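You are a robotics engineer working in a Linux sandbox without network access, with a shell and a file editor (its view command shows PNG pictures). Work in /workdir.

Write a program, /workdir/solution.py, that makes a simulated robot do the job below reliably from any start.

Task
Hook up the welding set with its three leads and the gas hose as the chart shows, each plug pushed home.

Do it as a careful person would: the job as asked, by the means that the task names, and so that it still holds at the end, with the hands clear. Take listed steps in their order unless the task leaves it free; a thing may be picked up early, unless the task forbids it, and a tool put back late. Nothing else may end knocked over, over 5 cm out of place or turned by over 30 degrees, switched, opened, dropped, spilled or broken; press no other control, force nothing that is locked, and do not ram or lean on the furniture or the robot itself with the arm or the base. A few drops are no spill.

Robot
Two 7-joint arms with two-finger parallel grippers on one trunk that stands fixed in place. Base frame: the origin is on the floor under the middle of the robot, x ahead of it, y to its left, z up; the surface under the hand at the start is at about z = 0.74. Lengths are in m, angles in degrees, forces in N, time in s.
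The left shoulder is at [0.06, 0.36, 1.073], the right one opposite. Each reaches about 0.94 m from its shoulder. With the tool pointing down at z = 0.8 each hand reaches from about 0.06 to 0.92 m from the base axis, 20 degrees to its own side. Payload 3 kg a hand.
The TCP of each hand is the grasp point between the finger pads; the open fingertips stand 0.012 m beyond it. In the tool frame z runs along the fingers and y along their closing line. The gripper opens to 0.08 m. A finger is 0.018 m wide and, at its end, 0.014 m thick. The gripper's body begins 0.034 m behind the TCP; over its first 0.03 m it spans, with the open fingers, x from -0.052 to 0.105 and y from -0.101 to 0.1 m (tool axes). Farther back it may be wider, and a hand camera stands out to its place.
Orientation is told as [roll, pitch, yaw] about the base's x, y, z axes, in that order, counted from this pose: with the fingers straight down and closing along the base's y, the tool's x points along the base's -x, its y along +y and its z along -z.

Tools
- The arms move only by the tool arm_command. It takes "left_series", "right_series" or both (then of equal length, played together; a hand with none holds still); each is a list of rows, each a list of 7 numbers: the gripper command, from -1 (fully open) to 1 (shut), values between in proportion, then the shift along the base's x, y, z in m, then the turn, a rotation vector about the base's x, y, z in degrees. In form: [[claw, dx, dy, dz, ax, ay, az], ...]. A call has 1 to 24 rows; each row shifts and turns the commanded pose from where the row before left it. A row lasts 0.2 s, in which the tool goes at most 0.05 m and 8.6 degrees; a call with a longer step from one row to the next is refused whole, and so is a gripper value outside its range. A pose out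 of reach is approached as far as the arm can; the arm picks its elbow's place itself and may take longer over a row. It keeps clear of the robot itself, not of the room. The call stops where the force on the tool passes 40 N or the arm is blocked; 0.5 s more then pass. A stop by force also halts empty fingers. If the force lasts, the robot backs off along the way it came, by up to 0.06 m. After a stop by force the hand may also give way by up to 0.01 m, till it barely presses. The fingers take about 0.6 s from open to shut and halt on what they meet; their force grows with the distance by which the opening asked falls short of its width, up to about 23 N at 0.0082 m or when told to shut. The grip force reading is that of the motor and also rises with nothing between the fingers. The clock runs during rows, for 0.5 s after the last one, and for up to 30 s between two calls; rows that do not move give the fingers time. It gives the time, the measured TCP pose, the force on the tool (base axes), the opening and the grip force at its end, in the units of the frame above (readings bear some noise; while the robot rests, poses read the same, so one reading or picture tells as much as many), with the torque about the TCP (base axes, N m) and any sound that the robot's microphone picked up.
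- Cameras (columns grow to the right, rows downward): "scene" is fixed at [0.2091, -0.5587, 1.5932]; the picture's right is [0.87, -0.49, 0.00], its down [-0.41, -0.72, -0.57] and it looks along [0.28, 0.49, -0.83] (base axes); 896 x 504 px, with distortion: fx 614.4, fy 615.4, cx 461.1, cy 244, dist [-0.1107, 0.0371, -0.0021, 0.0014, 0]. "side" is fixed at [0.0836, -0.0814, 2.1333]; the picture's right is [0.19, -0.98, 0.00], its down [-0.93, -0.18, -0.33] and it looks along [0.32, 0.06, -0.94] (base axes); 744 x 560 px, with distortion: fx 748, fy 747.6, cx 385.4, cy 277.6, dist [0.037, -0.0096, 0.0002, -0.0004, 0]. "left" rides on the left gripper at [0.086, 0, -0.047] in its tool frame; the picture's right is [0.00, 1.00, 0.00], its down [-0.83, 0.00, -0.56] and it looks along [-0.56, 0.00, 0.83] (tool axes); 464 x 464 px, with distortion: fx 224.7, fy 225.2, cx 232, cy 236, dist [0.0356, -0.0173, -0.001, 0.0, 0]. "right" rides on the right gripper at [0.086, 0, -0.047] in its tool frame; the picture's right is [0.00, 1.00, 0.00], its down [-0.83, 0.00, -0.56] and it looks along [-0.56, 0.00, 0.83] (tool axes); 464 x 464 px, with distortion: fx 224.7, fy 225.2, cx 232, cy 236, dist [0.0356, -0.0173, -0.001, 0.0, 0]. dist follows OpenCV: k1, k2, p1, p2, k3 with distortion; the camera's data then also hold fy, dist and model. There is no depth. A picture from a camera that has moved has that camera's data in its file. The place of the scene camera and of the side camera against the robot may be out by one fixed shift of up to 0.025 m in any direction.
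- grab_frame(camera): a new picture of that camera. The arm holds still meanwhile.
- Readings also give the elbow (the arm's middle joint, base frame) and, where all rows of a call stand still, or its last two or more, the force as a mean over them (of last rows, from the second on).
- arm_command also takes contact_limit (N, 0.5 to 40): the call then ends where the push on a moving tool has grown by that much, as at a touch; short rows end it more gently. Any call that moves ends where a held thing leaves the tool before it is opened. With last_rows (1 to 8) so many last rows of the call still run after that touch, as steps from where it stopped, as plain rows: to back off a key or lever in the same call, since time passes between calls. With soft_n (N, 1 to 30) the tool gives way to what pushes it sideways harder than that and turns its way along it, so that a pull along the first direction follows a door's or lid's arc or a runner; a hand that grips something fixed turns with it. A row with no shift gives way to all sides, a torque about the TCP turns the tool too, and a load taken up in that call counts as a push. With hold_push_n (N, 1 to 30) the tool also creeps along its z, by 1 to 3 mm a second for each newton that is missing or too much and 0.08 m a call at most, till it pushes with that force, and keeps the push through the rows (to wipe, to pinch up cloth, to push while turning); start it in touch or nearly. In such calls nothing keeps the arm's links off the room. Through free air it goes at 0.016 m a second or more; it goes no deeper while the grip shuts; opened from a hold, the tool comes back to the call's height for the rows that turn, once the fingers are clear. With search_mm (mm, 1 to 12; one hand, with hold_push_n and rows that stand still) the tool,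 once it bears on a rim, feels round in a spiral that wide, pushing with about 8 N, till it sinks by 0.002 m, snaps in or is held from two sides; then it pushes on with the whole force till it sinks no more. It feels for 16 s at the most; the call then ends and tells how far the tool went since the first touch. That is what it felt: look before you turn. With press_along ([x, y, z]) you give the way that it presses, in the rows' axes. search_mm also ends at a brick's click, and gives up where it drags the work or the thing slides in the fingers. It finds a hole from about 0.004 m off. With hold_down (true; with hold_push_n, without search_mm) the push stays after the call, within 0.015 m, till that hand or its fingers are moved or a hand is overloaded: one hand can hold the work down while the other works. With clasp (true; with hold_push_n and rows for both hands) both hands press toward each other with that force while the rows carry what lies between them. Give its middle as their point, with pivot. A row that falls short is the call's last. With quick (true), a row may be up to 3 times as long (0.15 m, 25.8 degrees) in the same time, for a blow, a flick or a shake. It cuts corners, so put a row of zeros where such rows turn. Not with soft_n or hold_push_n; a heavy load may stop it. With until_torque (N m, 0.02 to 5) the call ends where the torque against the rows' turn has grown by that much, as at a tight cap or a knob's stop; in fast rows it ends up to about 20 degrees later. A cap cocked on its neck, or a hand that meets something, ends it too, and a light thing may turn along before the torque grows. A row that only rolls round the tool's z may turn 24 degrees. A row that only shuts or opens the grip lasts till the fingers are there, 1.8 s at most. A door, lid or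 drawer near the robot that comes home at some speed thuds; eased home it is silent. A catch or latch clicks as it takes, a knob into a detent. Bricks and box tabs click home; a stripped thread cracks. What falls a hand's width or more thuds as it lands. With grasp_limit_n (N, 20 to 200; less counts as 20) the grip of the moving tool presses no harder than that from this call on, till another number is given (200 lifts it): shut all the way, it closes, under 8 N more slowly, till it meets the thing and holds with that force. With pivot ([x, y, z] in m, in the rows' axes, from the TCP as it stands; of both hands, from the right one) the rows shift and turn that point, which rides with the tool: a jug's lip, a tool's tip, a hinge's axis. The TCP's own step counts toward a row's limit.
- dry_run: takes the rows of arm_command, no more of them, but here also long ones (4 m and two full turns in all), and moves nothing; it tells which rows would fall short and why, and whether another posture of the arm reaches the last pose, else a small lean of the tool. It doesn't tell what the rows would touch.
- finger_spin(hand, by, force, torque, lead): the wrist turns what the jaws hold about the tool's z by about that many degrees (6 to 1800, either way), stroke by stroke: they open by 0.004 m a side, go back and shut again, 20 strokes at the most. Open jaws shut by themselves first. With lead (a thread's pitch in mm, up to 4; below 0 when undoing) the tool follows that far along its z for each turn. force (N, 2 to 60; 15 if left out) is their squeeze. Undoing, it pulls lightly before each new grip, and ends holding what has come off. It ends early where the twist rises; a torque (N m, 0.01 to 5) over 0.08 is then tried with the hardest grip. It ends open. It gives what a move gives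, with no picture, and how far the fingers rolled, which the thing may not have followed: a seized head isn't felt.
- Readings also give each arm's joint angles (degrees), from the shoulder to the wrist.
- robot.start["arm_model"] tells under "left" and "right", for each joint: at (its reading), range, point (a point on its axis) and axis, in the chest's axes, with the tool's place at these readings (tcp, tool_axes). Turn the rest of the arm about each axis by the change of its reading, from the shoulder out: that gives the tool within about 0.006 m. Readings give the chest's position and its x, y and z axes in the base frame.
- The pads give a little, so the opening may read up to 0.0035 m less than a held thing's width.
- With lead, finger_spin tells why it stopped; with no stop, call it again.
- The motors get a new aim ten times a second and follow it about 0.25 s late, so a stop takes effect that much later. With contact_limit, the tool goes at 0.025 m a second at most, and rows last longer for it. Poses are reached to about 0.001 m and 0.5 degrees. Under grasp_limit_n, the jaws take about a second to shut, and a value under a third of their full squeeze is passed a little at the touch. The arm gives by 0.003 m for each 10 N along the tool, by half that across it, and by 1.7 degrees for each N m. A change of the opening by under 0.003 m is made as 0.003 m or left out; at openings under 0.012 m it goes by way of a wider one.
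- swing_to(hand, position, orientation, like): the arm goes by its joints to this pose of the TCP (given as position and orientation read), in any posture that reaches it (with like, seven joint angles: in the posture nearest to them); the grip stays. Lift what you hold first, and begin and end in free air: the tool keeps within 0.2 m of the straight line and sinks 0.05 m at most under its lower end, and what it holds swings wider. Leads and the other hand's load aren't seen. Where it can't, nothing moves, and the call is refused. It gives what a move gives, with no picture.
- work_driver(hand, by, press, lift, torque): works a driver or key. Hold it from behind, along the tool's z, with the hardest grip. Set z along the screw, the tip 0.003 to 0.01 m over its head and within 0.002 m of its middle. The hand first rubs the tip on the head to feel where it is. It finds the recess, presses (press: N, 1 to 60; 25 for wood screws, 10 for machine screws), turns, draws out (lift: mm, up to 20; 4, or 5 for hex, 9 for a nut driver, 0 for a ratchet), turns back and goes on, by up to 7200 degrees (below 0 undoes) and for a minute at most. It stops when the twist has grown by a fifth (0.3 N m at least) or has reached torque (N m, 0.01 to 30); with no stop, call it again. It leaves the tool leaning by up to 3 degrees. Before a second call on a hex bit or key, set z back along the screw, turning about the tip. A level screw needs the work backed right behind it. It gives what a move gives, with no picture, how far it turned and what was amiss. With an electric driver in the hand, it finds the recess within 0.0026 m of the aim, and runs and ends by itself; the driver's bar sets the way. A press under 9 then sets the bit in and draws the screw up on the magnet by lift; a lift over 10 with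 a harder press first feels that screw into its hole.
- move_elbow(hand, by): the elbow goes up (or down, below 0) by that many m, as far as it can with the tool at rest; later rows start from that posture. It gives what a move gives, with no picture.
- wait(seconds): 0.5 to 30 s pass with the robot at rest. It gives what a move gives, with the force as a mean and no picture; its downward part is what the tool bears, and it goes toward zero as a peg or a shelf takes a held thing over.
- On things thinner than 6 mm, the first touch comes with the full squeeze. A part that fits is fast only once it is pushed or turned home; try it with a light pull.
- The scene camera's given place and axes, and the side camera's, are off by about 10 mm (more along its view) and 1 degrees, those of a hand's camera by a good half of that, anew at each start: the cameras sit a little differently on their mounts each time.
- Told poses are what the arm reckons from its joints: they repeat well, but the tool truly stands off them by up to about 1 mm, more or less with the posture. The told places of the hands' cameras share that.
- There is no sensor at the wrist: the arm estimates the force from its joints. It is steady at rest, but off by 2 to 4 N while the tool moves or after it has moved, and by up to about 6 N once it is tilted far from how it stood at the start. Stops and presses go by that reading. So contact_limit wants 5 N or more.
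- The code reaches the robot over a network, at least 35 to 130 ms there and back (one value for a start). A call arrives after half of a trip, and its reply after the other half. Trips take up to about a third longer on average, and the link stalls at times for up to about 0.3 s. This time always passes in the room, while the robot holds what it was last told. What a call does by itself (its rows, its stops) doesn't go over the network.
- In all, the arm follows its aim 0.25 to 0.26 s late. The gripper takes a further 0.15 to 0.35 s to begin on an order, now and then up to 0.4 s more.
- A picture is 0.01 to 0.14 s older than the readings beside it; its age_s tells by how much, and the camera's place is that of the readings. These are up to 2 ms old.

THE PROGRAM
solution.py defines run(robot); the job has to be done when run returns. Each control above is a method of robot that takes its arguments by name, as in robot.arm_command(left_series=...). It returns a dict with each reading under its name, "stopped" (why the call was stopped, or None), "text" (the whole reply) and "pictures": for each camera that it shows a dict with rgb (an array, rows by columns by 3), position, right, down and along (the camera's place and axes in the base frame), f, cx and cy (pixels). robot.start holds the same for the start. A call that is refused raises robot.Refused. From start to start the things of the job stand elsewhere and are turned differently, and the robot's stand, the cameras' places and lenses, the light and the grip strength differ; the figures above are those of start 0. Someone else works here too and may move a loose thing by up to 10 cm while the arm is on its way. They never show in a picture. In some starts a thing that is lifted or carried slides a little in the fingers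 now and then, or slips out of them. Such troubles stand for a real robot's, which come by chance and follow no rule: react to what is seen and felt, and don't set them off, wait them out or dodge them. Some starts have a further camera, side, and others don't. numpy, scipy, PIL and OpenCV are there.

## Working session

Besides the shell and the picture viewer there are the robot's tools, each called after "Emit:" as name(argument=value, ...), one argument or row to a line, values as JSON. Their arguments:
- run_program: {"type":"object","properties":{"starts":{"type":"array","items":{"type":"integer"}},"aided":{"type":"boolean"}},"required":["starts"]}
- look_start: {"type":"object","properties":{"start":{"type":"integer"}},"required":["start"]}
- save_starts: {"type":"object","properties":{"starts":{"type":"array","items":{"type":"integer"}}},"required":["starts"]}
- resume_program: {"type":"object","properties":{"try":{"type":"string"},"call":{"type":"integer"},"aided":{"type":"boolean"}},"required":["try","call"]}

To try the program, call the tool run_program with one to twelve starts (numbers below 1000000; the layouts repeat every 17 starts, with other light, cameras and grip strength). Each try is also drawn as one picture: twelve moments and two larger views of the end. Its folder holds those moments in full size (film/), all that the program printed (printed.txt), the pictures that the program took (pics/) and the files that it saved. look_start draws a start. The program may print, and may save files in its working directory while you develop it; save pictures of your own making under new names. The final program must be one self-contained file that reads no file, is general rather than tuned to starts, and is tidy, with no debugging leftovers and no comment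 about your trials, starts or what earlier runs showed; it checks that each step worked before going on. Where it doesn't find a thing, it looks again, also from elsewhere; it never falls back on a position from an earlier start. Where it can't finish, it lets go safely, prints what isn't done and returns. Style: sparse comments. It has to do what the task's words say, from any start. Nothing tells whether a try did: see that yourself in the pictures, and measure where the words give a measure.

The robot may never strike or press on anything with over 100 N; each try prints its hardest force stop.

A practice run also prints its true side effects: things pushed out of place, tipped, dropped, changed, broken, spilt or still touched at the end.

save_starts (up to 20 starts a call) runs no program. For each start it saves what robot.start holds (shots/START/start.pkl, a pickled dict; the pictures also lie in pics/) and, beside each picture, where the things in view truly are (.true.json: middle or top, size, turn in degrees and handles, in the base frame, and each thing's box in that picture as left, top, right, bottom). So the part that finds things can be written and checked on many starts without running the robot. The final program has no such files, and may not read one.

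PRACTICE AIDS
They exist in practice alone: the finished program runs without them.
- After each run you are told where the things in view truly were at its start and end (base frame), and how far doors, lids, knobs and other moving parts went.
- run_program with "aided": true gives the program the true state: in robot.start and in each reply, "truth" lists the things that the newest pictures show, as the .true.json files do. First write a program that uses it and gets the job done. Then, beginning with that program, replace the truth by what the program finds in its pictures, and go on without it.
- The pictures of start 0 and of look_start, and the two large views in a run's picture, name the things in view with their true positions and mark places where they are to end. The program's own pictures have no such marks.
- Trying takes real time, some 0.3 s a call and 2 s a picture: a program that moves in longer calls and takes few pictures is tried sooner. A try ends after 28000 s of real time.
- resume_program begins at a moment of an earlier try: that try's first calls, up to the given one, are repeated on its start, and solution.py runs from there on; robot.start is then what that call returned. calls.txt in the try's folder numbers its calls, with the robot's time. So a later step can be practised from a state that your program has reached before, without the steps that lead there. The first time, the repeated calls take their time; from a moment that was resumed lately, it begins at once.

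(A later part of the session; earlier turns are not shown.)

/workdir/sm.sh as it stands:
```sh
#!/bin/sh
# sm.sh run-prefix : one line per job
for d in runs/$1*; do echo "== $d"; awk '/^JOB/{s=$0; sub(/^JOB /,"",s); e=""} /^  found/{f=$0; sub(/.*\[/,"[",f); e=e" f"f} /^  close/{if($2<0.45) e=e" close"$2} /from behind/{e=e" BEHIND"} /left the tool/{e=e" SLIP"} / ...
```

```bash
cd /workdir && cat build.sh && wc -l src/* && ./sm.sh 029 150 | head -150
```

```text
#!/bin/sh
cd /workdir
P="src/a_base.py src/b_sockets.py src/b2_chart.py src/c_leads.py src/e_arms.py src/f_plan.py src/f2_jobs.py src/g_job.py"
cat $P src/z_dev.py > dev.py
if [ "$1" = final ]; then cat $P | grep -v '#dev$' > solution.py; else cat dev.py $1 > solution.py; fi
python3 -m py_compile solution.py && wc -l solution.py
   94 src/a_base.py
   27 src/b2_chart.py
  109 src/b_sockets.py
  187 src/c_leads.py
   39 src/d_kin.py
  106 src/e_arms.py
  322 src/f2_jobs.py
  131 src/f_plan.py
  139 src/g_job.py
   13 src/x_1.py
   12 src/x_2.py
   22 src/x_exp.py
   36 src/x_survey.py
   50 src/z_dev.py
 1287 total
== runs/029_start18
+ right red [0.6338 0.0067 0.7509] y-8 q0.94->5 cost -0.46 tilt 28 b28 f[-6.5 -1.4 0.9]
+ left red [0.6399 0.0682 0.7509] y28 q0.94->2 cost -0.59 tilt 28 b28 f[-2.6 -0.2 -2. ]
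+ right blue [ 0.5963 -0.2375 0.7494] y23 q0.93->6 cost -0.21 tilt 28 b28 f[-4.2 -0.2 0.6]
+ right blue [ 0.6391 -0.3431 0.7494] y-22 q0.91->7 cost -0.60 tilt 28 b28 f[-7.5 -1.1 1.1] SHORT
+ left black [0.5835 0.2092 0.7509] y-5 q0.87->1 cost -0.15 tilt 28 b28 f[-3.3 1. 0.2]
+ left black [0.6128 0.3376 0.7509] y28 q0.93->0 cost -0.60 tilt 28 b28 f[-5.1 1.9 -1.8]
- left TUG yellow [0.5793 0.0356 0.7504] y-14 p-18.9 q0.84->3 cost 1.02 tilt 0 at [0.486 0.064 0.768] by [ 0.026 -0.015 0.003] to yellow [0.6088 0.037
+ left yellow [0.6062 0.0323 0.7504] y-10 p-17.0 q0.85->3 cost -0.15 tilt 28 b28 f[-1. -0.9 2.2]
- right TUG yellow [ 0.5613 -0.099 0.7504] y-43 q0.88->4 cost 1.06 tilt 0 at [ 0.489 -0.029 0.755] by [0.015 0.026 0.003] to yellow [ 0.6017 -0.0276 0
+ right yellow [ 0.6028 -0.0562 0.7504] y-26 q0.87->4 cost -0.33 tilt 28 b28 f[-1.5 -1. -2.2]
END [0, 1, 2, 3, 4, 5, 6, 7]
== runs/029_start19
- right blue [ 0.5152 -0.35 0.7492] y-4 q0.68->7 cost -0.11 tilt 28 b28 SHORT SHORT SHORT
+ right blue [ 0.522 -0.2463 0.7492] y-4 q0.85->6 cost -0.13 tilt 28 b28 f[-4.2 -0.3 0.4]
+ right blue [ 0.5206 -0.3651 0.7492] y-22 q0.66->7 cost -0.12 tilt 23 b28 f[-5.8 -0.6 2.8] SHORT
+ right red [0.5414 0.0359 0.7507] y-2 q0.88->5 cost 0.14 tilt 23 b33 f[-6.4 -0.9 -2.9] BEHIND
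- left red [0.5014 0.0379 0.7507] y42 q0.94->2 cost -0.59 tilt 28 b28 f[-17. -2.5 5.3]
+ left black [0.4265 0.1474 0.7507] y4 q0.88->0 cost -0.24 tilt 23 b28 f[-4.9 2.3 -0.3]
- left black [0.4398 0.0424 0.7507] y-63 q0.84->1 cost -0.60 tilt 28 b28 f[-7.6 0.9 -7.3] BEHIND SLIP
- right SEAT 1 tilt 28 cost -1.00
- right red [0.515 0.0311 0.7507] y41 q0.90->2 cost -0.20 tilt 28 b28 f[-9.7 1.4 -5.2] BEHIND heard: thud
- left black [0.563 0.1344 0.7862] y-6 p17.0 q0.85->1 cost 0.03 tilt 23 b33 close0.32 SHORT SHORT SHORT
- left red [ 0.559 -0.0216 0.7507] y16 q0.88->2 cost 0.42 tilt 23 b33 close0.44 f[-10.3 1.8 -4. ]
+ right black [0.5632 0.1343 0.7861] y-6 p15.5 q0.86->1 cost 0.42 tilt 23 b33 close0.43 f[-3.9 2.1 1.3] BEHIND
- left TUG red [ 0.5456 -0.0179 0.7507] y21 q0.90->2 cost 0.70 tilt 0 at [ 0.487 -0.038 0.758] by [-0.026 0.015 0.003] to red [ 0.5231 -0.0243 0.7507]
- right red [0.5111 0.01 0.7507] y36 q0.93->2 cost 0.83 tilt 23 b33 f[-10.5 0. -4.9]
- left TUG red [0.5163 0.0082 0.7507] y34 q0.92->2 cost 1.34 tilt 20 at [ 0.462 -0.026 0.758] by [-0.026 0.015 0.003] to red [ 0.5003 -0.0087 0.7507] 
+ left red [0.483 0.0283 0.7507] y45 q0.91->2 cost 1.42 tilt 18 b37 f[-2.7 -0.6 0.3]
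+ right yellow [ 0.4644 -0.1921 0.7502] y-34 q0.77->4 cost 0.45 tilt 28 b28 rise 0.034 f[-2.4 -0.4 3.3] BEHIND
- right yellow [ 0.5535 -0.0898 0.7502] y-34 q0.56->3 cost 1.92 tilt 28 b33 twist 10 touch f[-12.7 -0.5 -5.5]
- left yellow [ 0.5601 -0.0875 0.7502] y-33 q0.60->3 cost 1.11 tilt 28 b33 twist 10 f[-10.9 0.9 -4.8]
+ right yellow [ 0.5612 -0.0737 0.7502] y-21 q0.59->3 cost 0.95 tilt 23 b33 f[-5.1 -1. 2.5] BEHIND
END [0, 1, 2, 3, 4, 5, 6, 7]
== runs/029_start20
+ right red [0.5632 0.0309 0.7512] y7 q0.91->5 cost -0.60 tilt 28 b28 f[-5.7 -1.7 1.1]
+ left red [0.5396 0.0775 0.7512] y44 q0.93->2 cost -0.59 tilt 28 b28 f[-3.4 0.9 -0.5]
+ left black [0.5926 0.2377 0.7512] y7 q0.87->1 cost -0.21 tilt 28 b28 f[-6.4 1.4 -3. ] BEHIND
+ left black [0.579 0.3451 0.7512] y25 q0.94->0 cost -0.60 tilt 28 b28 f[-4.1 2.5 -1.6]
+ right blue [ 0.5499 -0.2688 0.7497] y-20 q0.88->7 cost -0.17 tilt 28 b28 f[-7.6 -1.3 1.6]
+ right blue [ 0.6095 -0.1705 0.7497] y5 q0.90->6 cost -0.44 tilt 28 b28 f[-5.6 -1.1 -1. ] BEHIND
- right TUG yellow [ 0.5053 -0.0372 0.7507] y33 q0.81->3 cost 1.08 tilt 20 at [ 0.418 -0.094 0.757] by [0.042 0.074 0.003] to yellow [ 0.5642 -0.015 0
- right TUG yellow [ 0.5199 -0.0246 0.7507] y33 q0.76->3 cost 1.86 tilt 0 at [ 0.433 -0.08 0.755] by [0. 0.085 0.003] to yellow [0.536 0.0097 0.7507] 
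- right TUG yellow [ 0.5627 -0.153 0.7739] y26 p-5.7 q0.82->4 cost 2.09 tilt 0 at [ 0.508 -0.182 0.784] by [-0.074 0.042 0.003] to yellow [ 0.4961 -0.
- right yellow [ 0.5608 -0.1441 0.7632] y29 p-14.9 q0.89->4 cost 2.14 tilt 28 b28 rise 0.034
- left yellow [ 0.5551 -0.1407 0.7507] y36 p-20.5 q0.80->4 cost 2.03 tilt 28 b28 rise 0.034 f[-10. -0.4 2.1]
+ right yellow [ 0.5546 -0.1325 0.7507] y40 p-17.7 q0.80->4 cost 2.12 tilt 23 b33 rise 0.034 f[-3.3 -0.9 3.2]
+ right yellow [ 0.4557 -0.0244 0.7507] y67 q0.81->3 cost 0.02 tilt 28 b28 f[-1.6 -1.4 -0.6] BEHIND
END [0, 1, 2, 3, 4, 5, 6, 7]
== runs/029_start21
+ right red [0.5559 0.0836 0.7499] y3 q0.95->5 cost -0.59 tilt 28 b28 f[-4.3 1.3 -1.7]
- left black [0.5133 0.2699 0.7499] y-0 q0.93->0 cost -0.07 tilt 28 b28 SHORT SHORT
+ left blue [ 0.4045 -0.222 0.7484] y-3 q0.86->6 cost -0.08 tilt 28 b28 f[-1.5 -0.4 0.5]
+ right blue [ 0.4595 -0.4045 0.7484] y-47 q0.73->7 cost -0.48 tilt 28 b28 f[-3.7 1.7 -0.3]
+ left black [0.4396 0.058 0.7499] y-45 q0.83->1 cost 0.29 tilt 28 b33 f[-6.4 1.7 -0.5]
+ left black [0.5197 0.2811 0.7499] y23 q0.91->0 cost -0.12 tilt 23 b28 f[-4.6 0.5 0.1]
- left TUG red [0.4843 0.065 0.7499] y54 p-6.9 q0.90->2 cost 1.51 tilt 0 at [ 0.391 -0.04 0.768] by [-0.085 0. 0.003] to red [0.4394 0.0042 0.7499] y2
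+ left red [ 0.4314 -0.0175 0.7499] y55 q0.95->2 cost -0.45 tilt 28 b28 f[-5.3 -1.5 -1.7]
+ left yellow [ 0.5011 -0.0236 0.7494] y-20 q0.80->3 cost 0.67 tilt 28 b28 f[-3.8 0.1 2.7] BEHIND
+ right yellow [ 0.516 -0.1107 0.7494] y-15 q0.75->4 cost 0.45 tilt 28 b28 f[-4.6 0.9 -1.4]
END [0, 1, 2, 3, 4, 5, 6, 7]
== runs/029_start22
+ left red [0.5565 0.2444 0.7507] y13 q0.93->2 cost -0.24 tilt 28 b28 f[-5.1 -1. -0.9]
+ left black [0.5707 0.3172 0.7507] y17 q0.96->1 cost -0.16 tilt 28 b28 f[-4.9 -0.7 1.3] SHORT
+ left black [0.5677 0.4567 0.7507] y45 q0.95->0 cost -0.37 tilt 28 b28 f[-6. -0.3 -0.6]
+ right blue [ 0.5455 -0.2071 0.7492] y-7 q0.89->7 cost -0.10 tilt 28 b28 f[-6.2 1.6 0.7]
+ right blue [ 0.5967 -0.0528 0.7492] y32 q0.91->6 cost -0.60 tilt 28 b28 f[-6.9 1.4 -0.2]
- left black [0.6718 0.403 0.7883] y-4 p-4.5 q0.89->0 cost -0.60 tilt 28 b28 close0.25 touch heard: pop
+ left SEAT 1 tilt 28 cost -1.00
+ left SEAT 2 tilt 28 cost -1.00
+ right SEAT 7 tilt 28 cost -1.00
+ right SEAT 6 tilt 28 cost -1.00
+ left black [0.6552 0.406 0.7507] y11 q0.86->0 cost 0.52 tilt 23 b37 f[-0.3 -0.4 0.2]
- left TUG red [0.6232 0.0974 0.7507] y-18 q0.86->5 cost 1.52 tilt 20 at [0.465 0.172 0.76 ] by [-0.055 0. 0.003] to red [0.5842 0.156 0.7507] y2 p0.0
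+ left red [0.6593 0.1562 0.7507] y5 q0.89->5 cost -0.50 tilt 28 b28 f[-4.9 2.2 -0.5]
+ left yellow [0.6067 0.0763 0.7502] y-26 q0.80->3 cost 0.04 tilt 28 b28 f[-4.5 1.1 1.3] BEHIND SLIP
- left TUG yellow [ 0.5532 -0.0181 0.7502] y-45 q0.86->4 cost 0.95 tilt 20 at [0.482 0.057 0.757] by [-0.048 -0.028 0.003] to yellow [0.5336 0.0002 0.
+ left yellow [ 0.4466 -0.0495 0.7502] y-85 q0.81->4 cost -0.49 tilt 28 b28 f[-4.9 -0.5 0.2] SHORT SHORT
END [0, 1, 2, 3, 4, 5, 6, 7]
== runs/029_start28
- right red [0.4217 0.0305 0.7509] y-17 q0.94->5 cost -0.60 tilt 28 b28 f[-10.2 -0.5 -2.8] touch
+ left black [0.4999 0.2244 0.7509] y5 q0.87->1 cost -0.14 tilt 28 b33 f[-6.1 1.5 -2.3] BEHIND
+ left black [0.4774 0.3221 0.7509] y34 q0.94->0 cost -0.52 tilt 28 b28 f[-6.7 2.5 0.3]
+ right blue [ 0.4279 -0.3142 0.7494] y19 q0.91->7 cost 0.06 tilt 12 b28 f[-3.3 -2.3 1.5]
+ left blue [ 0.4125 -0.1817 0.7494] y46 q0.80->6 cost -0.18 tilt 18 b37 f[-3.4 -1.4 -0.4]
+ left red [0.4233 0.025 0.7509] y-21 q0.92->5 cost 0.05 tilt 28 b28 f[-1.5 -1.2 -0. ]
+ left red [0.4541 0.0234 0.7509] y39 q0.94->2 cost -0.60 tilt 28 b28 f[-3.9 -0.1 0.3]
+ right yellow [ 0.4792 -0.0647 0.7504] y-14 q0.74->3 cost 0.13 tilt 28 b28 f[-2.9 0.2 3.7] BEHIND SLIP
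- right TUG yellow [ 0.4562 -0.1693 0.7504] y-34 q0.74->4 cost 1.19 tilt 20 at [ 0.341 -0.087 0.757] by [-0.026 0.015 0.003] to yellow [ 0.4561 -0.085
- right TUG yellow [ 0.4121 -0.1427 0.7504] y-42 q0.75->4 cost 1.76 tilt 0 at [ 0.336 -0.075 0.755] by [0.015 0.026 0.003] to yellow [ 0.4506 -0.0697 
+ right yellow [ 0.45 -0.088 0.7504] y-18 q0.71->4 cost -0.51 tilt 28 b28 f[-3.2 -1.8 0.4]
END [0, 1, 2, 3, 4, 5, 6, 7]
== runs/029_start29
+ left blue [ 0.4285 -0.1468 0.7485] y29 q0.87->6 cost -0.23 tilt 28 b28 f[-4. 0.8 -0. ]
+ right blue [ 0.4824 -0.2498 0.7485] y-26 q0.84->7 cost -0.60 tilt 28 b28 f[-3. 0.3 0.3]
+ left red [0.509 0.2546 0.75 ] y15 q0.95->5 cost -0.10 tilt 28 b28 f[-3.7 0.2 -2.1] BEHIND
+ left red [0.4627 0.2165 0.75 ] y43 q0.96->2 cost -0.55 tilt 28 b28 f[-4.5 0.6 1. ]
+ left yellow [0.4661 0.0726 0.7495] y-5 q0.74->3 cost 0.93 tilt 28 b28 f[-3.9 1.1 0.5] BEHIND
- left TUG yellow [0.4866 0.0102 0.7495] y-17 q0.71->4 cost 0.92 tilt 0 at [0.327 0.082 0.754] by [-0.026 -0.015 0.003] to yellow [0.4756 0.054 0.7495
+ left yellow [0.4662 0.0373 0.7495] y-27 q0.75->4 cost -0.25 tilt 23 b33 f[-3.1 -1. 0.8]
- left TUG black [0.4555 0.1606 0.7684] y-30 p-16.2 q0.90->0 cost 1.70 tilt 0 at [0.387 0.201 0.792] by [-0.042 0.074 0.003] to black [0.4242 0.2739 0
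+ left black [0.4269 0.2741 0.75 ] y2 q0.90->0 cost -0.12 tilt 12 b28 f[-6. 2.4 -0.2]
- left TUG black [0.4152 0.1958 0.75 ] y-54 q0.91->1 cost 0.58 tilt 0 at [0.378 0.246 0.758] by [0.028 0.048 0.003] to black [0.4629 0.269 0.75 ] y-24
+ left black [0.4738 0.2593 0.75 ] y-26 q0.92->1 cost -0.26 tilt 23 b37 f[-5.6 0.2 2.8] BEHIND
END [0, 1, 2, 3, 4, 5, 6, 7]
== runs/029_start33
+ right red [ 0.6584 -0.0336 0.7511] y-2 q0.93->5 cost -0.57 tilt 28 b28 f[-3.8 1.5 0.6]
+ left red [0.6182 0.0087 0.7511] y31 q0.92->2 cost -0.60 tilt 28 b28 f[-4.1 -2. -0.1]
+ left black [0.6391 0.2524 0.7511] y2 q0.87->0 cost -0.11 tilt 28 b28 f[-5.5 -2.8 -2. ]
- left black [0.6444 0.1426 0.7511] y-7 q0.93->1 cost -0.45 tilt 28 b33 f[-15.4 1.2 -4.1]
+ right black [0.6538 0.1446 0.7511] y-7 q0.90->1 cost -0.03 tilt 28 b33 f[-6.5 0.3 0.4] BEHIND
+ right yellow [ 0.6317 -0.1133 0.7506] y2 q0.78->3 cost 0.21 tilt 28 b28 f[-4.3 -2. 1.7] BEHIND
+ right blue [ 0.5616 -0.3366 0.7496] y-59 q0.79->7 cost 0.36 tilt 28 b28 f[-8.6 1.7 1.8] BEHIND
- right TUG yellow [ 0.6635 -0.2346 0.7506] y-9 q0.67->4 cost 1.77 tilt 0 at [ 0.603 -0.227 0.762] by [-0.026 0.015 0.003] to yellow [ 0.6375 -0.2196 
- right yellow [ 0.6462 -0.2086 0.7506] y-2 q0.72->4 cost 1.93 tilt 28 b37 rise 0.034
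- right yellow [ 0.6483 -0.2006 0.7506] y0 q0.73->4 cost 2.55 tilt 23 b37 rise 0.034 touch
- right yellow [ 0.6481 -0.2007 0.7506] y0 q0.73->4 cost 3.12 tilt 18 b37 rise 0.034 touch
- left yellow [ 0.6482 -0.2002 0.7506] y1 q0.75->4 cost 3.34 tilt 28 b37 rise 0.034
- right blue [ 0.6586 -0.2425 0.7496] y-33 q0.77->6 cost 3.13 tilt 28 b33 twist 10 touch
- left yellow [ 0.6479 -0.2016 0.7506] y0 p-6.4 q0.76->4 cost 3.57 tilt 23 b37 rise 0.034
- right blue [ 0.6591 -0.2479 0.7496] y-36 q0.80->6 cost 4.32 tilt 23 b33 twist 20 touch
- left yellow [ 0.6496 -0.2035 0.7506] y-1 p-6.2 q0.77->4 cost 4.13 tilt 18 b37 rise 0.034 touch
- right TUG blue [ 0.6595 -0.2502 0.7496] y-37 q0.76->6 cost 4.44 tilt 20 at [ 0.522 -0.205 0.764] by [ 0.026 -0.015 0.003] to blue [ 0.6855 -0.2652 0
- right yellow [ 0.6628 -0.2313 0.7584] y-7 p4.0 q0.74->4 cost 3.74 tilt 28 b37 rise 0.034 f[-7.7 -4. 2. ]
- right TUG yellow [ 0.6383 -0.2427 0.7506] y-37 q0.76->4 cost 1.56 tilt 20 at [ 0.586 -0.205 0.759] by [-0.026 -0.015 0.003] to yellow [ 0.6243 -0.22
- right blue [ 0.5906 -0.1559 0.7496] y37 q0.90->6 cost 2.49 tilt 18 b37 f[-3.6 -5.4 0.9] BEHIND
+ left blue [ 0.6486 -0.2515 0.7496] y-2 q0.83->6 cost 1.02 tilt 28 b28 twist -10 f[-5.7 1. 1.1]
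- left TUG yellow [ 0.6031 -0.2224 0.7506] y-47 q0.78->4 cost 2.16 tilt 0 at [ 0.56 -0.178 0.759] by [-0.03 0. 0.003] to yellow [ 0.5896 -0.1948 0.750
- left TUG yellow [ 0.5743 -0.2101 0.7506] y-48 q0.79->4 cost 2.85 tilt 20 at [ 0.531 -0.163 0.757] by [-0.03 0. 0.003] to yellow [ 0.5622 -0.182 0.75
+ left yellow [ 0.5403 -0.2064 0.7506] y-56 q0.85->4 cost 2.21 tilt 28 b28 rise 0.034 f[-2.5 -0.6 0.1]
END [0, 1, 2, 3, 4, 5, 6, 7]
```

```bash
cd /workdir && cat src/a_base.py src/b_sockets.py src/b2_chart.py src/c_leads.py
```

```text
"""Hooks up the welding set: both plugs of each lead go into the sockets that the chart gives them."""
import itertools
import math
from collections import Counter

import cv2
import numpy as np
from scipy import ndimage
from scipy.optimize import least_squares
from scipy.signal import find_peaks
from scipy.spatial.transform import Rotation

HANDS = ("left", "right")
SIDE = {"left": 1.0, "right": -1.0}
OTHER = {"left": "right", "right": "left"}
DOWN = np.diag([-1.0, 1.0, -1.0])
UP = np.array([0.0, 0.0, 1.0])
COLOURS = ("black", "red", "yellow", "blue")
TABLE_Z = 0.74
SOCKET_RISE = 0.05


def unit(v):
    return np.asarray(v, float) / np.linalg.norm(v)


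def turn(axis, degrees):
    return Rotation.from_rotvec(unit(axis) * degrees, degrees=True).as_matrix()


def twist_between(axes, goal_axes):
    return Rotation.from_matrix(goal_axes @ axes.T).as_rotvec(degrees=True)


def attitude(yaw=0.0, tilt=0.0, lean=0.0):
    """Tool axes: fingers tilted ahead by tilt, hand leaning to the left by lean, all turned by yaw."""
    return turn(UP, yaw) @ turn((1, 0, 0), -lean) @ turn((0, 1, 0), -tilt) @ DOWN


def heading(yaw):
    return np.array([math.cos(math.radians(yaw)), math.sin(math.radians(yaw)), 0.0])


def yaw_of(v):
    return math.degrees(math.atan2(v[1], v[0]))


def ramp(value, low, high):
    return np.clip((value - low) / (high - low), 0, 1)


def near(points, middle, radius):
    return points[np.linalg.norm(points - middle, axis=1) < radius]


def grid(xs, ys, zs):
    return np.stack(np.meshgrid(xs, ys, zs, indexing="ij"), -1)


class View:
    """An undistorted picture with its camera; mount is the camera's offset (shift, turn) in its own axes."""

    def __init__(self, picture, hand, mount):
        self.hand = hand
        self.focal = picture["f"]
        self.lens = np.array([[picture["f"], 0, picture["cx"]], [0, picture.get("fy", picture["f"]), picture["cy"]], [0, 0, 1]])
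        rgb = np.ascontiguousarray(picture["rgb"])
        self.size = rgb.shape[1::-1]
        maps = cv2.initUndistortRectifyMap(self.lens, np.array(picture.get("dist", np.zeros(5)), float), None,
                                           self.lens, self.size, cv2.CV_32FC1)
        self.rgb = cv2.remap(rgb, *maps, cv2.INTER_CUBIC, borderMode=cv2.BORDER_REPLICATE)
        self.told_place = np.array(picture["position"], float)
        u, _, vt = np.linalg.svd(np.array([picture["right"], picture["down"], picture["along"]], float).T)
        self.told_axes = u @ vt
        self.remount(mount)

    def remount(self, mount):
        self.place = self.told_place + self.told_axes @ mount[:3]
        self.axes = self.told_axes @ Rotation.from_rotvec(mount[3:]).as_matrix()

    def project(self, points):
        q = (np.asarray(points, float) - self.place) @ (self.axes @ self.lens.T)
        return np.where(q[..., 2:] > 1e-3, q[..., :2] / np.maximum(q[..., 2:], 1e-3), -1e3)

    def rays(self):
        cols, rows = np.meshgrid(np.arange(self.size[0]), np.arange(self.size[1]))
        return np.stack([cols, rows, np.ones_like(cols)], -1) @ (self.axes @ np.linalg.inv(self.lens)).T

    def shows(self, pixels, margin=0):
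        return ((pixels >= margin) & (pixels <= np.array(self.size) - 1 - margin)).all(-1)

    def sample(self, image, points):
        pixels = self.project(points).astype(np.float32)
        return cv2.remap(image, pixels[..., 0], pixels[..., 1], cv2.INTER_LINEAR)


# Sockets: a brass ring inside a printed white ring

RING_RADIUS, BRASS_RADIUS, HOLE_RADII = 0.0159, 0.0097, (0.0042, 0.0064)
AHEAD = np.array([1.0, 0.0, 0.0])


def socket_pattern(step, blur, hole):
    half = int(round(0.0185 / step))
    fine = (np.arange(-half * 4 - 1.5, half * 4 + 2)) * step / 4
    radius = np.hypot(*np.meshgrid(fine, fine))
    pattern = ((np.abs(radius - RING_RADIUS) < 0.00065) | ((radius > hole) & (radius < BRASS_RADIUS)))
    pattern = cv2.resize(pattern.astype(np.float32), (2 * half + 1,) * 2, interpolation=cv2.INTER_AREA)
    return cv2.GaussianBlur(pattern, (0, 0), blur / step)


def panel_grid(middle, normal, across, upward):
    left = np.cross(UP, normal)
    return middle + across[None, :, None] * left + upward[:, None, None] * UP


def brightness(view):
    return view.rgb[..., :2].astype(np.float32).mean(-1)


def centre_socket(view, guess, normal, reach):
    """Match quality and picture position of the socket that is expected near guess."""
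    step, pixel = 0.0005, view.project(guess)
    if not view.shows(pixel, 12):
        return 0.0, pixel
    blur = 0.7 * np.linalg.norm(guess - view.place) / view.focal
    patterns = [socket_pattern(step, blur, hole) for hole in HOLE_RADII]
    half = len(patterns[0]) // 2 + int(reach / step)
    span = np.arange(-half, half + 1) * step
    patch = view.sample(brightness(view), panel_grid(guess, normal, span, span))
    match = max((cv2.matchTemplate(patch, pattern, cv2.TM_CCOEFF_NORMED) for pattern in patterns), key=np.max)
    row, col = np.unravel_index(match.argmax(), match.shape)
    if not (0 < row < len(match) - 1 and 0 < col < len(match) - 1):
        return 0.0, pixel
    offset = []
    for index, (a, b, c) in ((col, match[row, col - 1:col + 2]), (row, match[row - 1:row + 2, col])):
        offset.append((index - len(match) // 2 + 0.5 * (a - c) / min(a - 2 * b + c, -1e-9)) * step)
    point = panel_grid(guess, normal, np.array(offset[:1]), np.array(offset[1:]))[0, 0]
    return float(match[row, col]), view.project(point)


def spot_sockets(view, nearest, farthest):
    """Rough places of the sockets in a picture that lie between these x."""
    step, height, gray = 0.00125, TABLE_Z + SOCKET_RISE, brightness(view)
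    xs, ys = np.arange(nearest, farthest, 0.002), np.arange(-0.4, 0.4, step)
    scores = []
    for x in xs:
        middle = np.array([x, view.place[1], height])
        pattern = socket_pattern(step, 0.8 * np.linalg.norm(middle - view.place) / view.focal, np.mean(HOLE_RADII))
        span = (np.arange(len(pattern)) - len(pattern) // 2) * step
        strip = view.sample(gray, panel_grid(middle, AHEAD, ys, span))
        scores.append(np.pad(cv2.matchTemplate(strip, pattern, cv2.TM_CCOEFF_NORMED)[0], len(pattern) // 2))
    scores = np.array(scores)
    peaks = (scores == ndimage.maximum_filter(scores, (19, 29))) & (scores > 0.6)
    rough = [np.array([xs[i], view.place[1] + ys[j], height]) for i, j in zip(*np.nonzero(peaks))]
    return [point for point in rough if centre_socket(view, point, AHEAD, 0.003)[0] > 0.78]


def merge_sockets(points):
    """Sightings merged into one row, from left to right."""
    points = np.array(points)
    points = points[np.abs(points[:, 0] - np.median(points[:, 0])) < 0.045]
    points = points[np.argsort(-points[:, 1])]
    groups = np.split(points, np.nonzero(-np.diff(points[:, 1]) > 0.025)[0] + 1)
    return np.array([np.median(group, 0) for group in groups])


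def row_normal(sockets):
    slope = np.polyfit(sockets[:, 1], sockets[:, 0], 1)[0]
    return unit([1.0, -slope, 0.0])


def adjust(views, sockets):
    """Fits the sockets' places and both cameras' mounts to all sightings; keeps the sockets that were seen often."""
    mounts = {hand: np.zeros(6) for hand in HANDS}
    spread = np.array([0.006] * 3 + [0.012] * 3)
    for reach, least in ((0.016, 0.7), (0.004, 0.82)):
        normal = AHEAD if reach > 0.01 else row_normal(sockets)
        seen = []
        for view in views:
            view.remount(mounts[view.hand])
            found = [(k, *centre_socket(view, socket, normal, reach)) for k, socket in enumerate(sockets)]
            found = [(k, pixel) for k, quality, pixel in found if quality > least]
            if found:
                seen.append((view, [k for k, _ in found], np.array([pixel for _, pixel in found])))
        first = sockets

        def errors(values):
            points = values[12:].reshape(-1, 3)
            parts = [values[:6] / spread, values[6:12] / spread, (points - first).ravel() / 0.03]
            for view, which, pixels in seen:
                view.remount(values[:6] if view.hand == HANDS[0] else values[6:12])
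                scale = np.linalg.norm(points[which] - view.place, axis=1)[:, None] / view.focal
                parts.append(((view.project(points[which]) - pixels) / (0.3 + 0.0004 / scale)).ravel())
            return np.concatenate(parts)

        start = np.concatenate([mounts[hand] for hand in HANDS] + [sockets.ravel()])
        fit = least_squares(errors, start, loss="soft_l1", f_scale=2.0, x_scale=0.001)
        mounts = dict(zip(HANDS, (fit.x[:6], fit.x[6:12])))
        sockets = fit.x[12:].reshape(-1, 3)
    sightings = Counter(k for _, which, _ in seen for k in which)
    log('sockets', sockets, sightings, np.sqrt(np.mean(fit.fun ** 2)), mounts)  #dev
    return sockets[[sightings[k] >= 4 for k in range(len(sockets))]], mounts


# Chart: one coloured stroke under each socket's name, spaced like the sockets

def ink_name(tint):
    red, green, blue = np.log(tint + 0.05)
    strengths = {"red": red - green, "yellow": green - blue, "blue": blue - red, "black": 0.35}
    return max(strengths, key=strengths.get)


def read_chart(view, sockets):
    """The colour of the lead for each socket, or None."""
    middle = sockets.mean(0)
    sheet = grid([middle[0] + 0.25], middle[1] + np.arange(0.35, -0.35, -0.001), middle[2] + np.arange(0.1, 0.45, 0.002))
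    picture = view.sample(view.rgb, sheet[0].swapaxes(0, 1)).astype(np.float32) + 4
    tints = picture / cv2.morphologyEx(picture, cv2.MORPH_CLOSE, np.ones((1, 21), np.uint8))
    spacing = (sockets[:, 1] - sockets[0, 1]) / (sockets[-1, 1] - sockets[0, 1])
    votes = Counter()
    for row in tints:
        columns, _ = find_peaks(1 - row.min(1), height=0.45, prominence=0.3, distance=9)
        names = [ink_name(row[column]) for column in columns]
        for first in range(len(columns) - len(sockets) + 1):
            spots, wiring = columns[first:first + len(sockets)], tuple(names[first:first + len(sockets)])
            fits = np.abs((spots - spots[0]) / (spots[-1] - spots[0]) - spacing).max() < 0.04
            if fits and sorted(wiring) == sorted(COLOURS * 2):
                votes[wiring] += 1
    return next((wiring for wiring, count in votes.most_common(1) if count >= 3), None)


# Leads: colour against the bench top, carved out in space; plugs by their outline

PLUG_RADIUS = {"black": 0.010, "red": 0.010, "yellow": 0.0095, "blue": 0.0085}
PIN_LENGTH = {"black": 0.014, "red": 0.014, "yellow": 0.011, "blue": 0.015}
BODY_LENGTH, PLUG_LENGTH, CABLE_RADIUS = 0.0325, 0.0425, 0.0035
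FINGER_SLOPE, EDGE = 0.26, 0.0014
CELL, BENCH_DEPTH = 0.002, 0.29


def disc(radius):
    return cv2.getStructuringElement(cv2.MORPH_ELLIPSE, (2 * radius + 1,) * 2)


def bench_colour(view, panel):
    zone = grid(panel.x - np.arange(0.02, 0.25, 0.005), panel.y + np.arange(-0.45, 0.45, 0.005), [TABLE_Z])[:, :, 0]
    pixels = view.project(zone)
    seen = view.shows(pixels, 2) & (pixels[..., 1] < view.lens[1, 2] + FINGER_SLOPE * view.focal)
    return np.median(view.sample(view.rgb, zone)[seen], 0) if seen.any() else np.median(view.rgb, (0, 1))


def paint(view, panel):
    """Adds to a view how much each pixel shows of each lead, and where it surely shows none."""
    level = np.log(cv2.GaussianBlur(view.rgb.astype(np.float32), (0, 0), 0.6) + 2) - np.log(bench_colour(view, panel) + 2)
    warm, cool, light = level[..., 0] - level[..., 1], level[..., 2] - level[..., 1], level[..., 1]
    red = ramp(warm, 0.2, 0.55)
    yellow = ramp(-cool, 0.2, 0.55) * (1 - red)
    grey = ramp(cool - warm - 0.2 * light, 0.17, 0.41) * ramp(-light, -0.05, 0.1) * (1 - red) * (1 - yellow)
    blue = ramp(cool - warm + 0.3 * light, 0.45, 0.85)
    fringe = cv2.dilate(blue, disc(2))
    blue, black = np.maximum(blue, fringe * ramp(cool - warm, 0.2, 0.6)), grey * (1 - fringe)
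    clear = 1 - np.clip(red + yellow + blue + black, 0, 1)
    rays = view.rays()
    ground_x = view.place[0] + rays[..., 0] * (TABLE_Z - view.place[2]) / np.minimum(rays[..., 2], -1e-3)
    on_bench = np.abs(ground_x - panel.x + BENCH_DEPTH / 2) < BENCH_DEPTH / 2
    wood = ((clear > 0.7) & (np.hypot(warm, cool) < 0.2) & on_bench).astype(np.uint8)
    backed = cv2.morphologyEx(cv2.morphologyEx(wood, cv2.MORPH_OPEN, disc(2)), cv2.MORPH_CLOSE, disc(30))
    free = (np.arange(len(rays)) < view.lens[1, 2] + FINGER_SLOPE * view.focal)[:, None]
    shares = (np.dstack([black * backed * (ground_x > panel.x - BENCH_DEPTH), red, yellow, blue]) * free[..., None]).astype(np.float32)
    view.leads, view.clear = shares * backed[..., None], (clear * free).astype(np.float32)
    view.signed = {colour: shares[..., k] - view.clear for k, colour in enumerate(COLOURS)}
    return view


def carve(views, panel):
    """For each colour the cells that all pictures agree its lead fills, and the cells' origin."""
    origin = np.array([panel.x - 0.36, panel.y - 0.52, TABLE_Z + 0.003])
    shape = (180, 520, 45)
    filled = np.zeros((len(COLOURS),) + shape, bool)
    for level in range(shape[2]):
        votes, doubts = np.zeros(shape[:2] + (len(COLOURS),), np.float32), np.zeros(shape[:2], np.float32)
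        for view in views:
            plane = np.array([[0, CELL, 0], [CELL, 0, 0], origin + level * CELL * UP - view.place]).T
            warp = dict(M=view.lens @ view.axes.T @ plane, dsize=shape[1::-1], flags=cv2.INTER_LINEAR | cv2.WARP_INVERSE_MAP)
            votes += cv2.warpPerspective(view.leads, **warp)
            doubts += cv2.warpPerspective(view.clear, **warp)
        filled[..., level] = np.moveaxis(votes > 1.7 + 4 * doubts[..., None], -1, 0)
    for cells in filled:
        labels, _ = ndimage.label(cells, np.ones((3, 3, 3)))
        cells &= (np.bincount(labels.ravel()) >= 60)[labels]
    return dict(zip(COLOURS, filled)), origin


class Plug:
    """face is the middle of the body's front, way points along the pin."""

    def __init__(self, colour, face, way, quality=0.0):
        self.colour, self.face, self.way, self.quality = colour, face, way, quality
        self.middle = face - way * BODY_LENGTH / 2
        self.yaw, self.pitch = yaw_of(way), math.degrees(math.asin(way[2]))


def outline(radius, faces, ways, eye):
    """Points on the plugs' outlines as seen from eye, and the outward directions there."""
    sight = faces - ways * BODY_LENGTH / 2 - eye
    sight /= np.linalg.norm(sight, axis=1)[:, None]
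    across = np.cross(ways, sight)
    across /= np.linalg.norm(across, axis=1)[:, None]
    onward = np.cross(sight, across)
    rim = np.cross(across, ways) * -np.sign(np.sum(ways * sight, 1))[:, None]
    spots, outward = [], []
    for side in (across, -across):
        for back in np.linspace(0.002, BODY_LENGTH, 6):
            spots.append(faces - back * ways + radius * side)
            outward.append(side)
        for angle in (0.6, 0.8, 1.0):
            spots.append(faces + radius * (math.cos(angle) * side + math.sin(angle) * rim))
            outward.append(onward)
        for angle in (0.35, 0.7):
            normal = math.cos(angle) * side - math.sin(angle) * onward
            spots.append(faces - BODY_LENGTH * ways + radius * normal)
            outward.append(normal)
    return np.stack(spots, 1), np.stack(outward, 1)


def match_plugs(views, colour, faces, ways):
    """How well each of these plug poses fits the pictures, up to about 1."""
    spine = faces[:, None] + ways[:, None] * np.array([-0.01, -0.025, -0.043, -0.049, -0.055, 0.021, 0.026])[:, None]
    total, known = np.zeros(len(faces)), np.zeros(len(faces))
    for view in views:
        spots, outward = outline(PLUG_RADIUS[colour], faces, ways, view.place)
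        inside = view.sample(view.signed[colour], np.hstack([spots - EDGE * outward, spine[:, :5]]))
        outside = view.sample(view.signed[colour], np.hstack([spots + EDGE * outward, spine[:, 5:]]))
        total += inside.sum(1) - outside.sum(1)
        known += np.abs(inside).sum(1) + np.abs(outside).sum(1)
    return total / (0.75 * known + 0.25 * known.max() + 10)


def fit_plug(views, colour, middle, yaw, pitch=0.0, spread=(0.004, 15.0)):
    """The plug pose near this one that fits the pictures best."""
    random = np.random.default_rng(0)
    mean = np.array([*middle, yaw, pitch])
    scatter = np.diag(np.array([spread[0]] * 3 + [spread[1]] * 2) ** 2)
    for _ in range(14):
        tries = random.multivariate_normal(mean, scatter, 160)
        tries[0] = mean
        turned, raised = np.radians(tries[:, 3]), np.radians(tries[:, 4])
        ways = np.c_[np.cos(turned) * np.cos(raised), np.sin(turned) * np.cos(raised), np.sin(raised)]
        faces = tries[:, :3] + ways * BODY_LENGTH / 2
        scores = match_plugs(views, colour, faces, ways)
        best = tries[np.argsort(-scores)[:24]]
        scatter = 0.25 * scatter + 0.75 * (best - mean).T @ (best - mean) / len(best)
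        mean = best.mean(0)
    return Plug(colour, faces[0], ways[0], float(scores[0]))


def settled(plug, panel):
    """A plug whose front seems to rest on the bench, put exactly there."""
    rest = panel.bench + PLUG_RADIUS[plug.colour]
    if plug.face[2] > rest + 0.0035:
        return plug
    way = plug.way if plug.pitch < -6 and plug.middle[2] > rest + 0.001 else heading(plug.yaw)
    return Plug(plug.colour, np.array([*plug.face[:2], rest]), way, plug.quality)


def spread_out(plugs, count):
    """The best of these plugs that do not overlap."""
    chosen = []
    for plug in sorted(plugs, key=lambda plug: -plug.quality):
        if len(chosen) < count and all(np.linalg.norm(plug.middle - other.middle) > 0.018 for other in chosen):
            chosen.append(plug)
    return chosen


def split_lump(views, colour, spots):
    """Plugs that lie too close together to stand out singly, tried at these spots in all directions."""
    random = np.random.default_rng(0)
    middles = random.choice(spots, 4000) + random.uniform(-CELL, CELL, (4000, 3))
    ways = np.array([heading(yaw) for yaw in random.uniform(-180, 180, 4000)])
    faces = middles + ways * BODY_LENGTH / 2
    guesses = [Plug(colour, *guess) for guess in zip(faces, ways, match_plugs(views, colour, faces, ways))]
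    return [fit_plug(views, colour, guess.middle, guess.yaw + flip, spread=(0.002, 8.0))
            for guess in spread_out(guesses, 3) for flip in (0, 180)]


def find_plugs(views, colour, cells, origin, filled, least):
    """The plugs of a lead that fit the pictures at least so well, but for those in the filled sockets."""
    def loose(middle):
        return all(np.linalg.norm(middle + 0.025 * AHEAD - socket) > 0.022 for socket in filled)

    bulk = ndimage.gaussian_filter(cells[::2, ::2, ::2].astype(np.float32), 0.005 / (2 * CELL), mode="constant")
    peaks = np.argwhere((bulk == ndimage.maximum_filter(bulk, 11)) & (bulk > 0.3))
    middles = [origin + peak * 2 * CELL for peak in sorted(peaks, key=lambda index: -bulk[tuple(index)])]
    points, solid, found = origin + np.argwhere(cells) * CELL, origin + np.argwhere(bulk > 0.5) * 2 * CELL, []
    for middle in list(filter(loose, middles))[:6]:
        yaw = yaw_of(np.linalg.eigh(np.cov(near(points, middle, 0.03)[:, :2].T))[1][:, -1])
        seeing = [view for view in views if view.shows(view.project(middle))]
        fits = [fit_plug(seeing, colour, middle, yaw + flip) for flip in (0, 180)]
        lump = near(solid, middle, 0.04)
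        if len(lump) > 20 and max(fit.quality for fit in fits) < 0.72:
            fits += split_lump(seeing, colour, lump)
        found += [fit for fit in fits if fit.quality > least and loose(fit.middle)]
    return spread_out(found, 2 - len(filled))


def fills(points, socket):
    """Whether a lead's points make up a plug's body right before this socket."""
    ahead, aside = np.abs(points[:, 0] - socket[0] + 0.032), np.linalg.norm(points[:, 1:] - socket[1:], axis=1)
    return np.sum((ahead < 0.008) & (aside < 0.008)) > 220


def shows_plug(view, plug):
    shifts = grid([0], np.linspace(-0.002, 0.002, 3), np.linspace(-0.002, 0.004, 4)).reshape(-1, 3) @ turn(UP, plug.yaw).T
    quality = match_plugs([view], plug.colour, plug.face + shifts, np.tile(plug.way, (len(shifts), 1))).max()
    log('  close %.2f' % quality)  #dev
    return quality > 0.25
```

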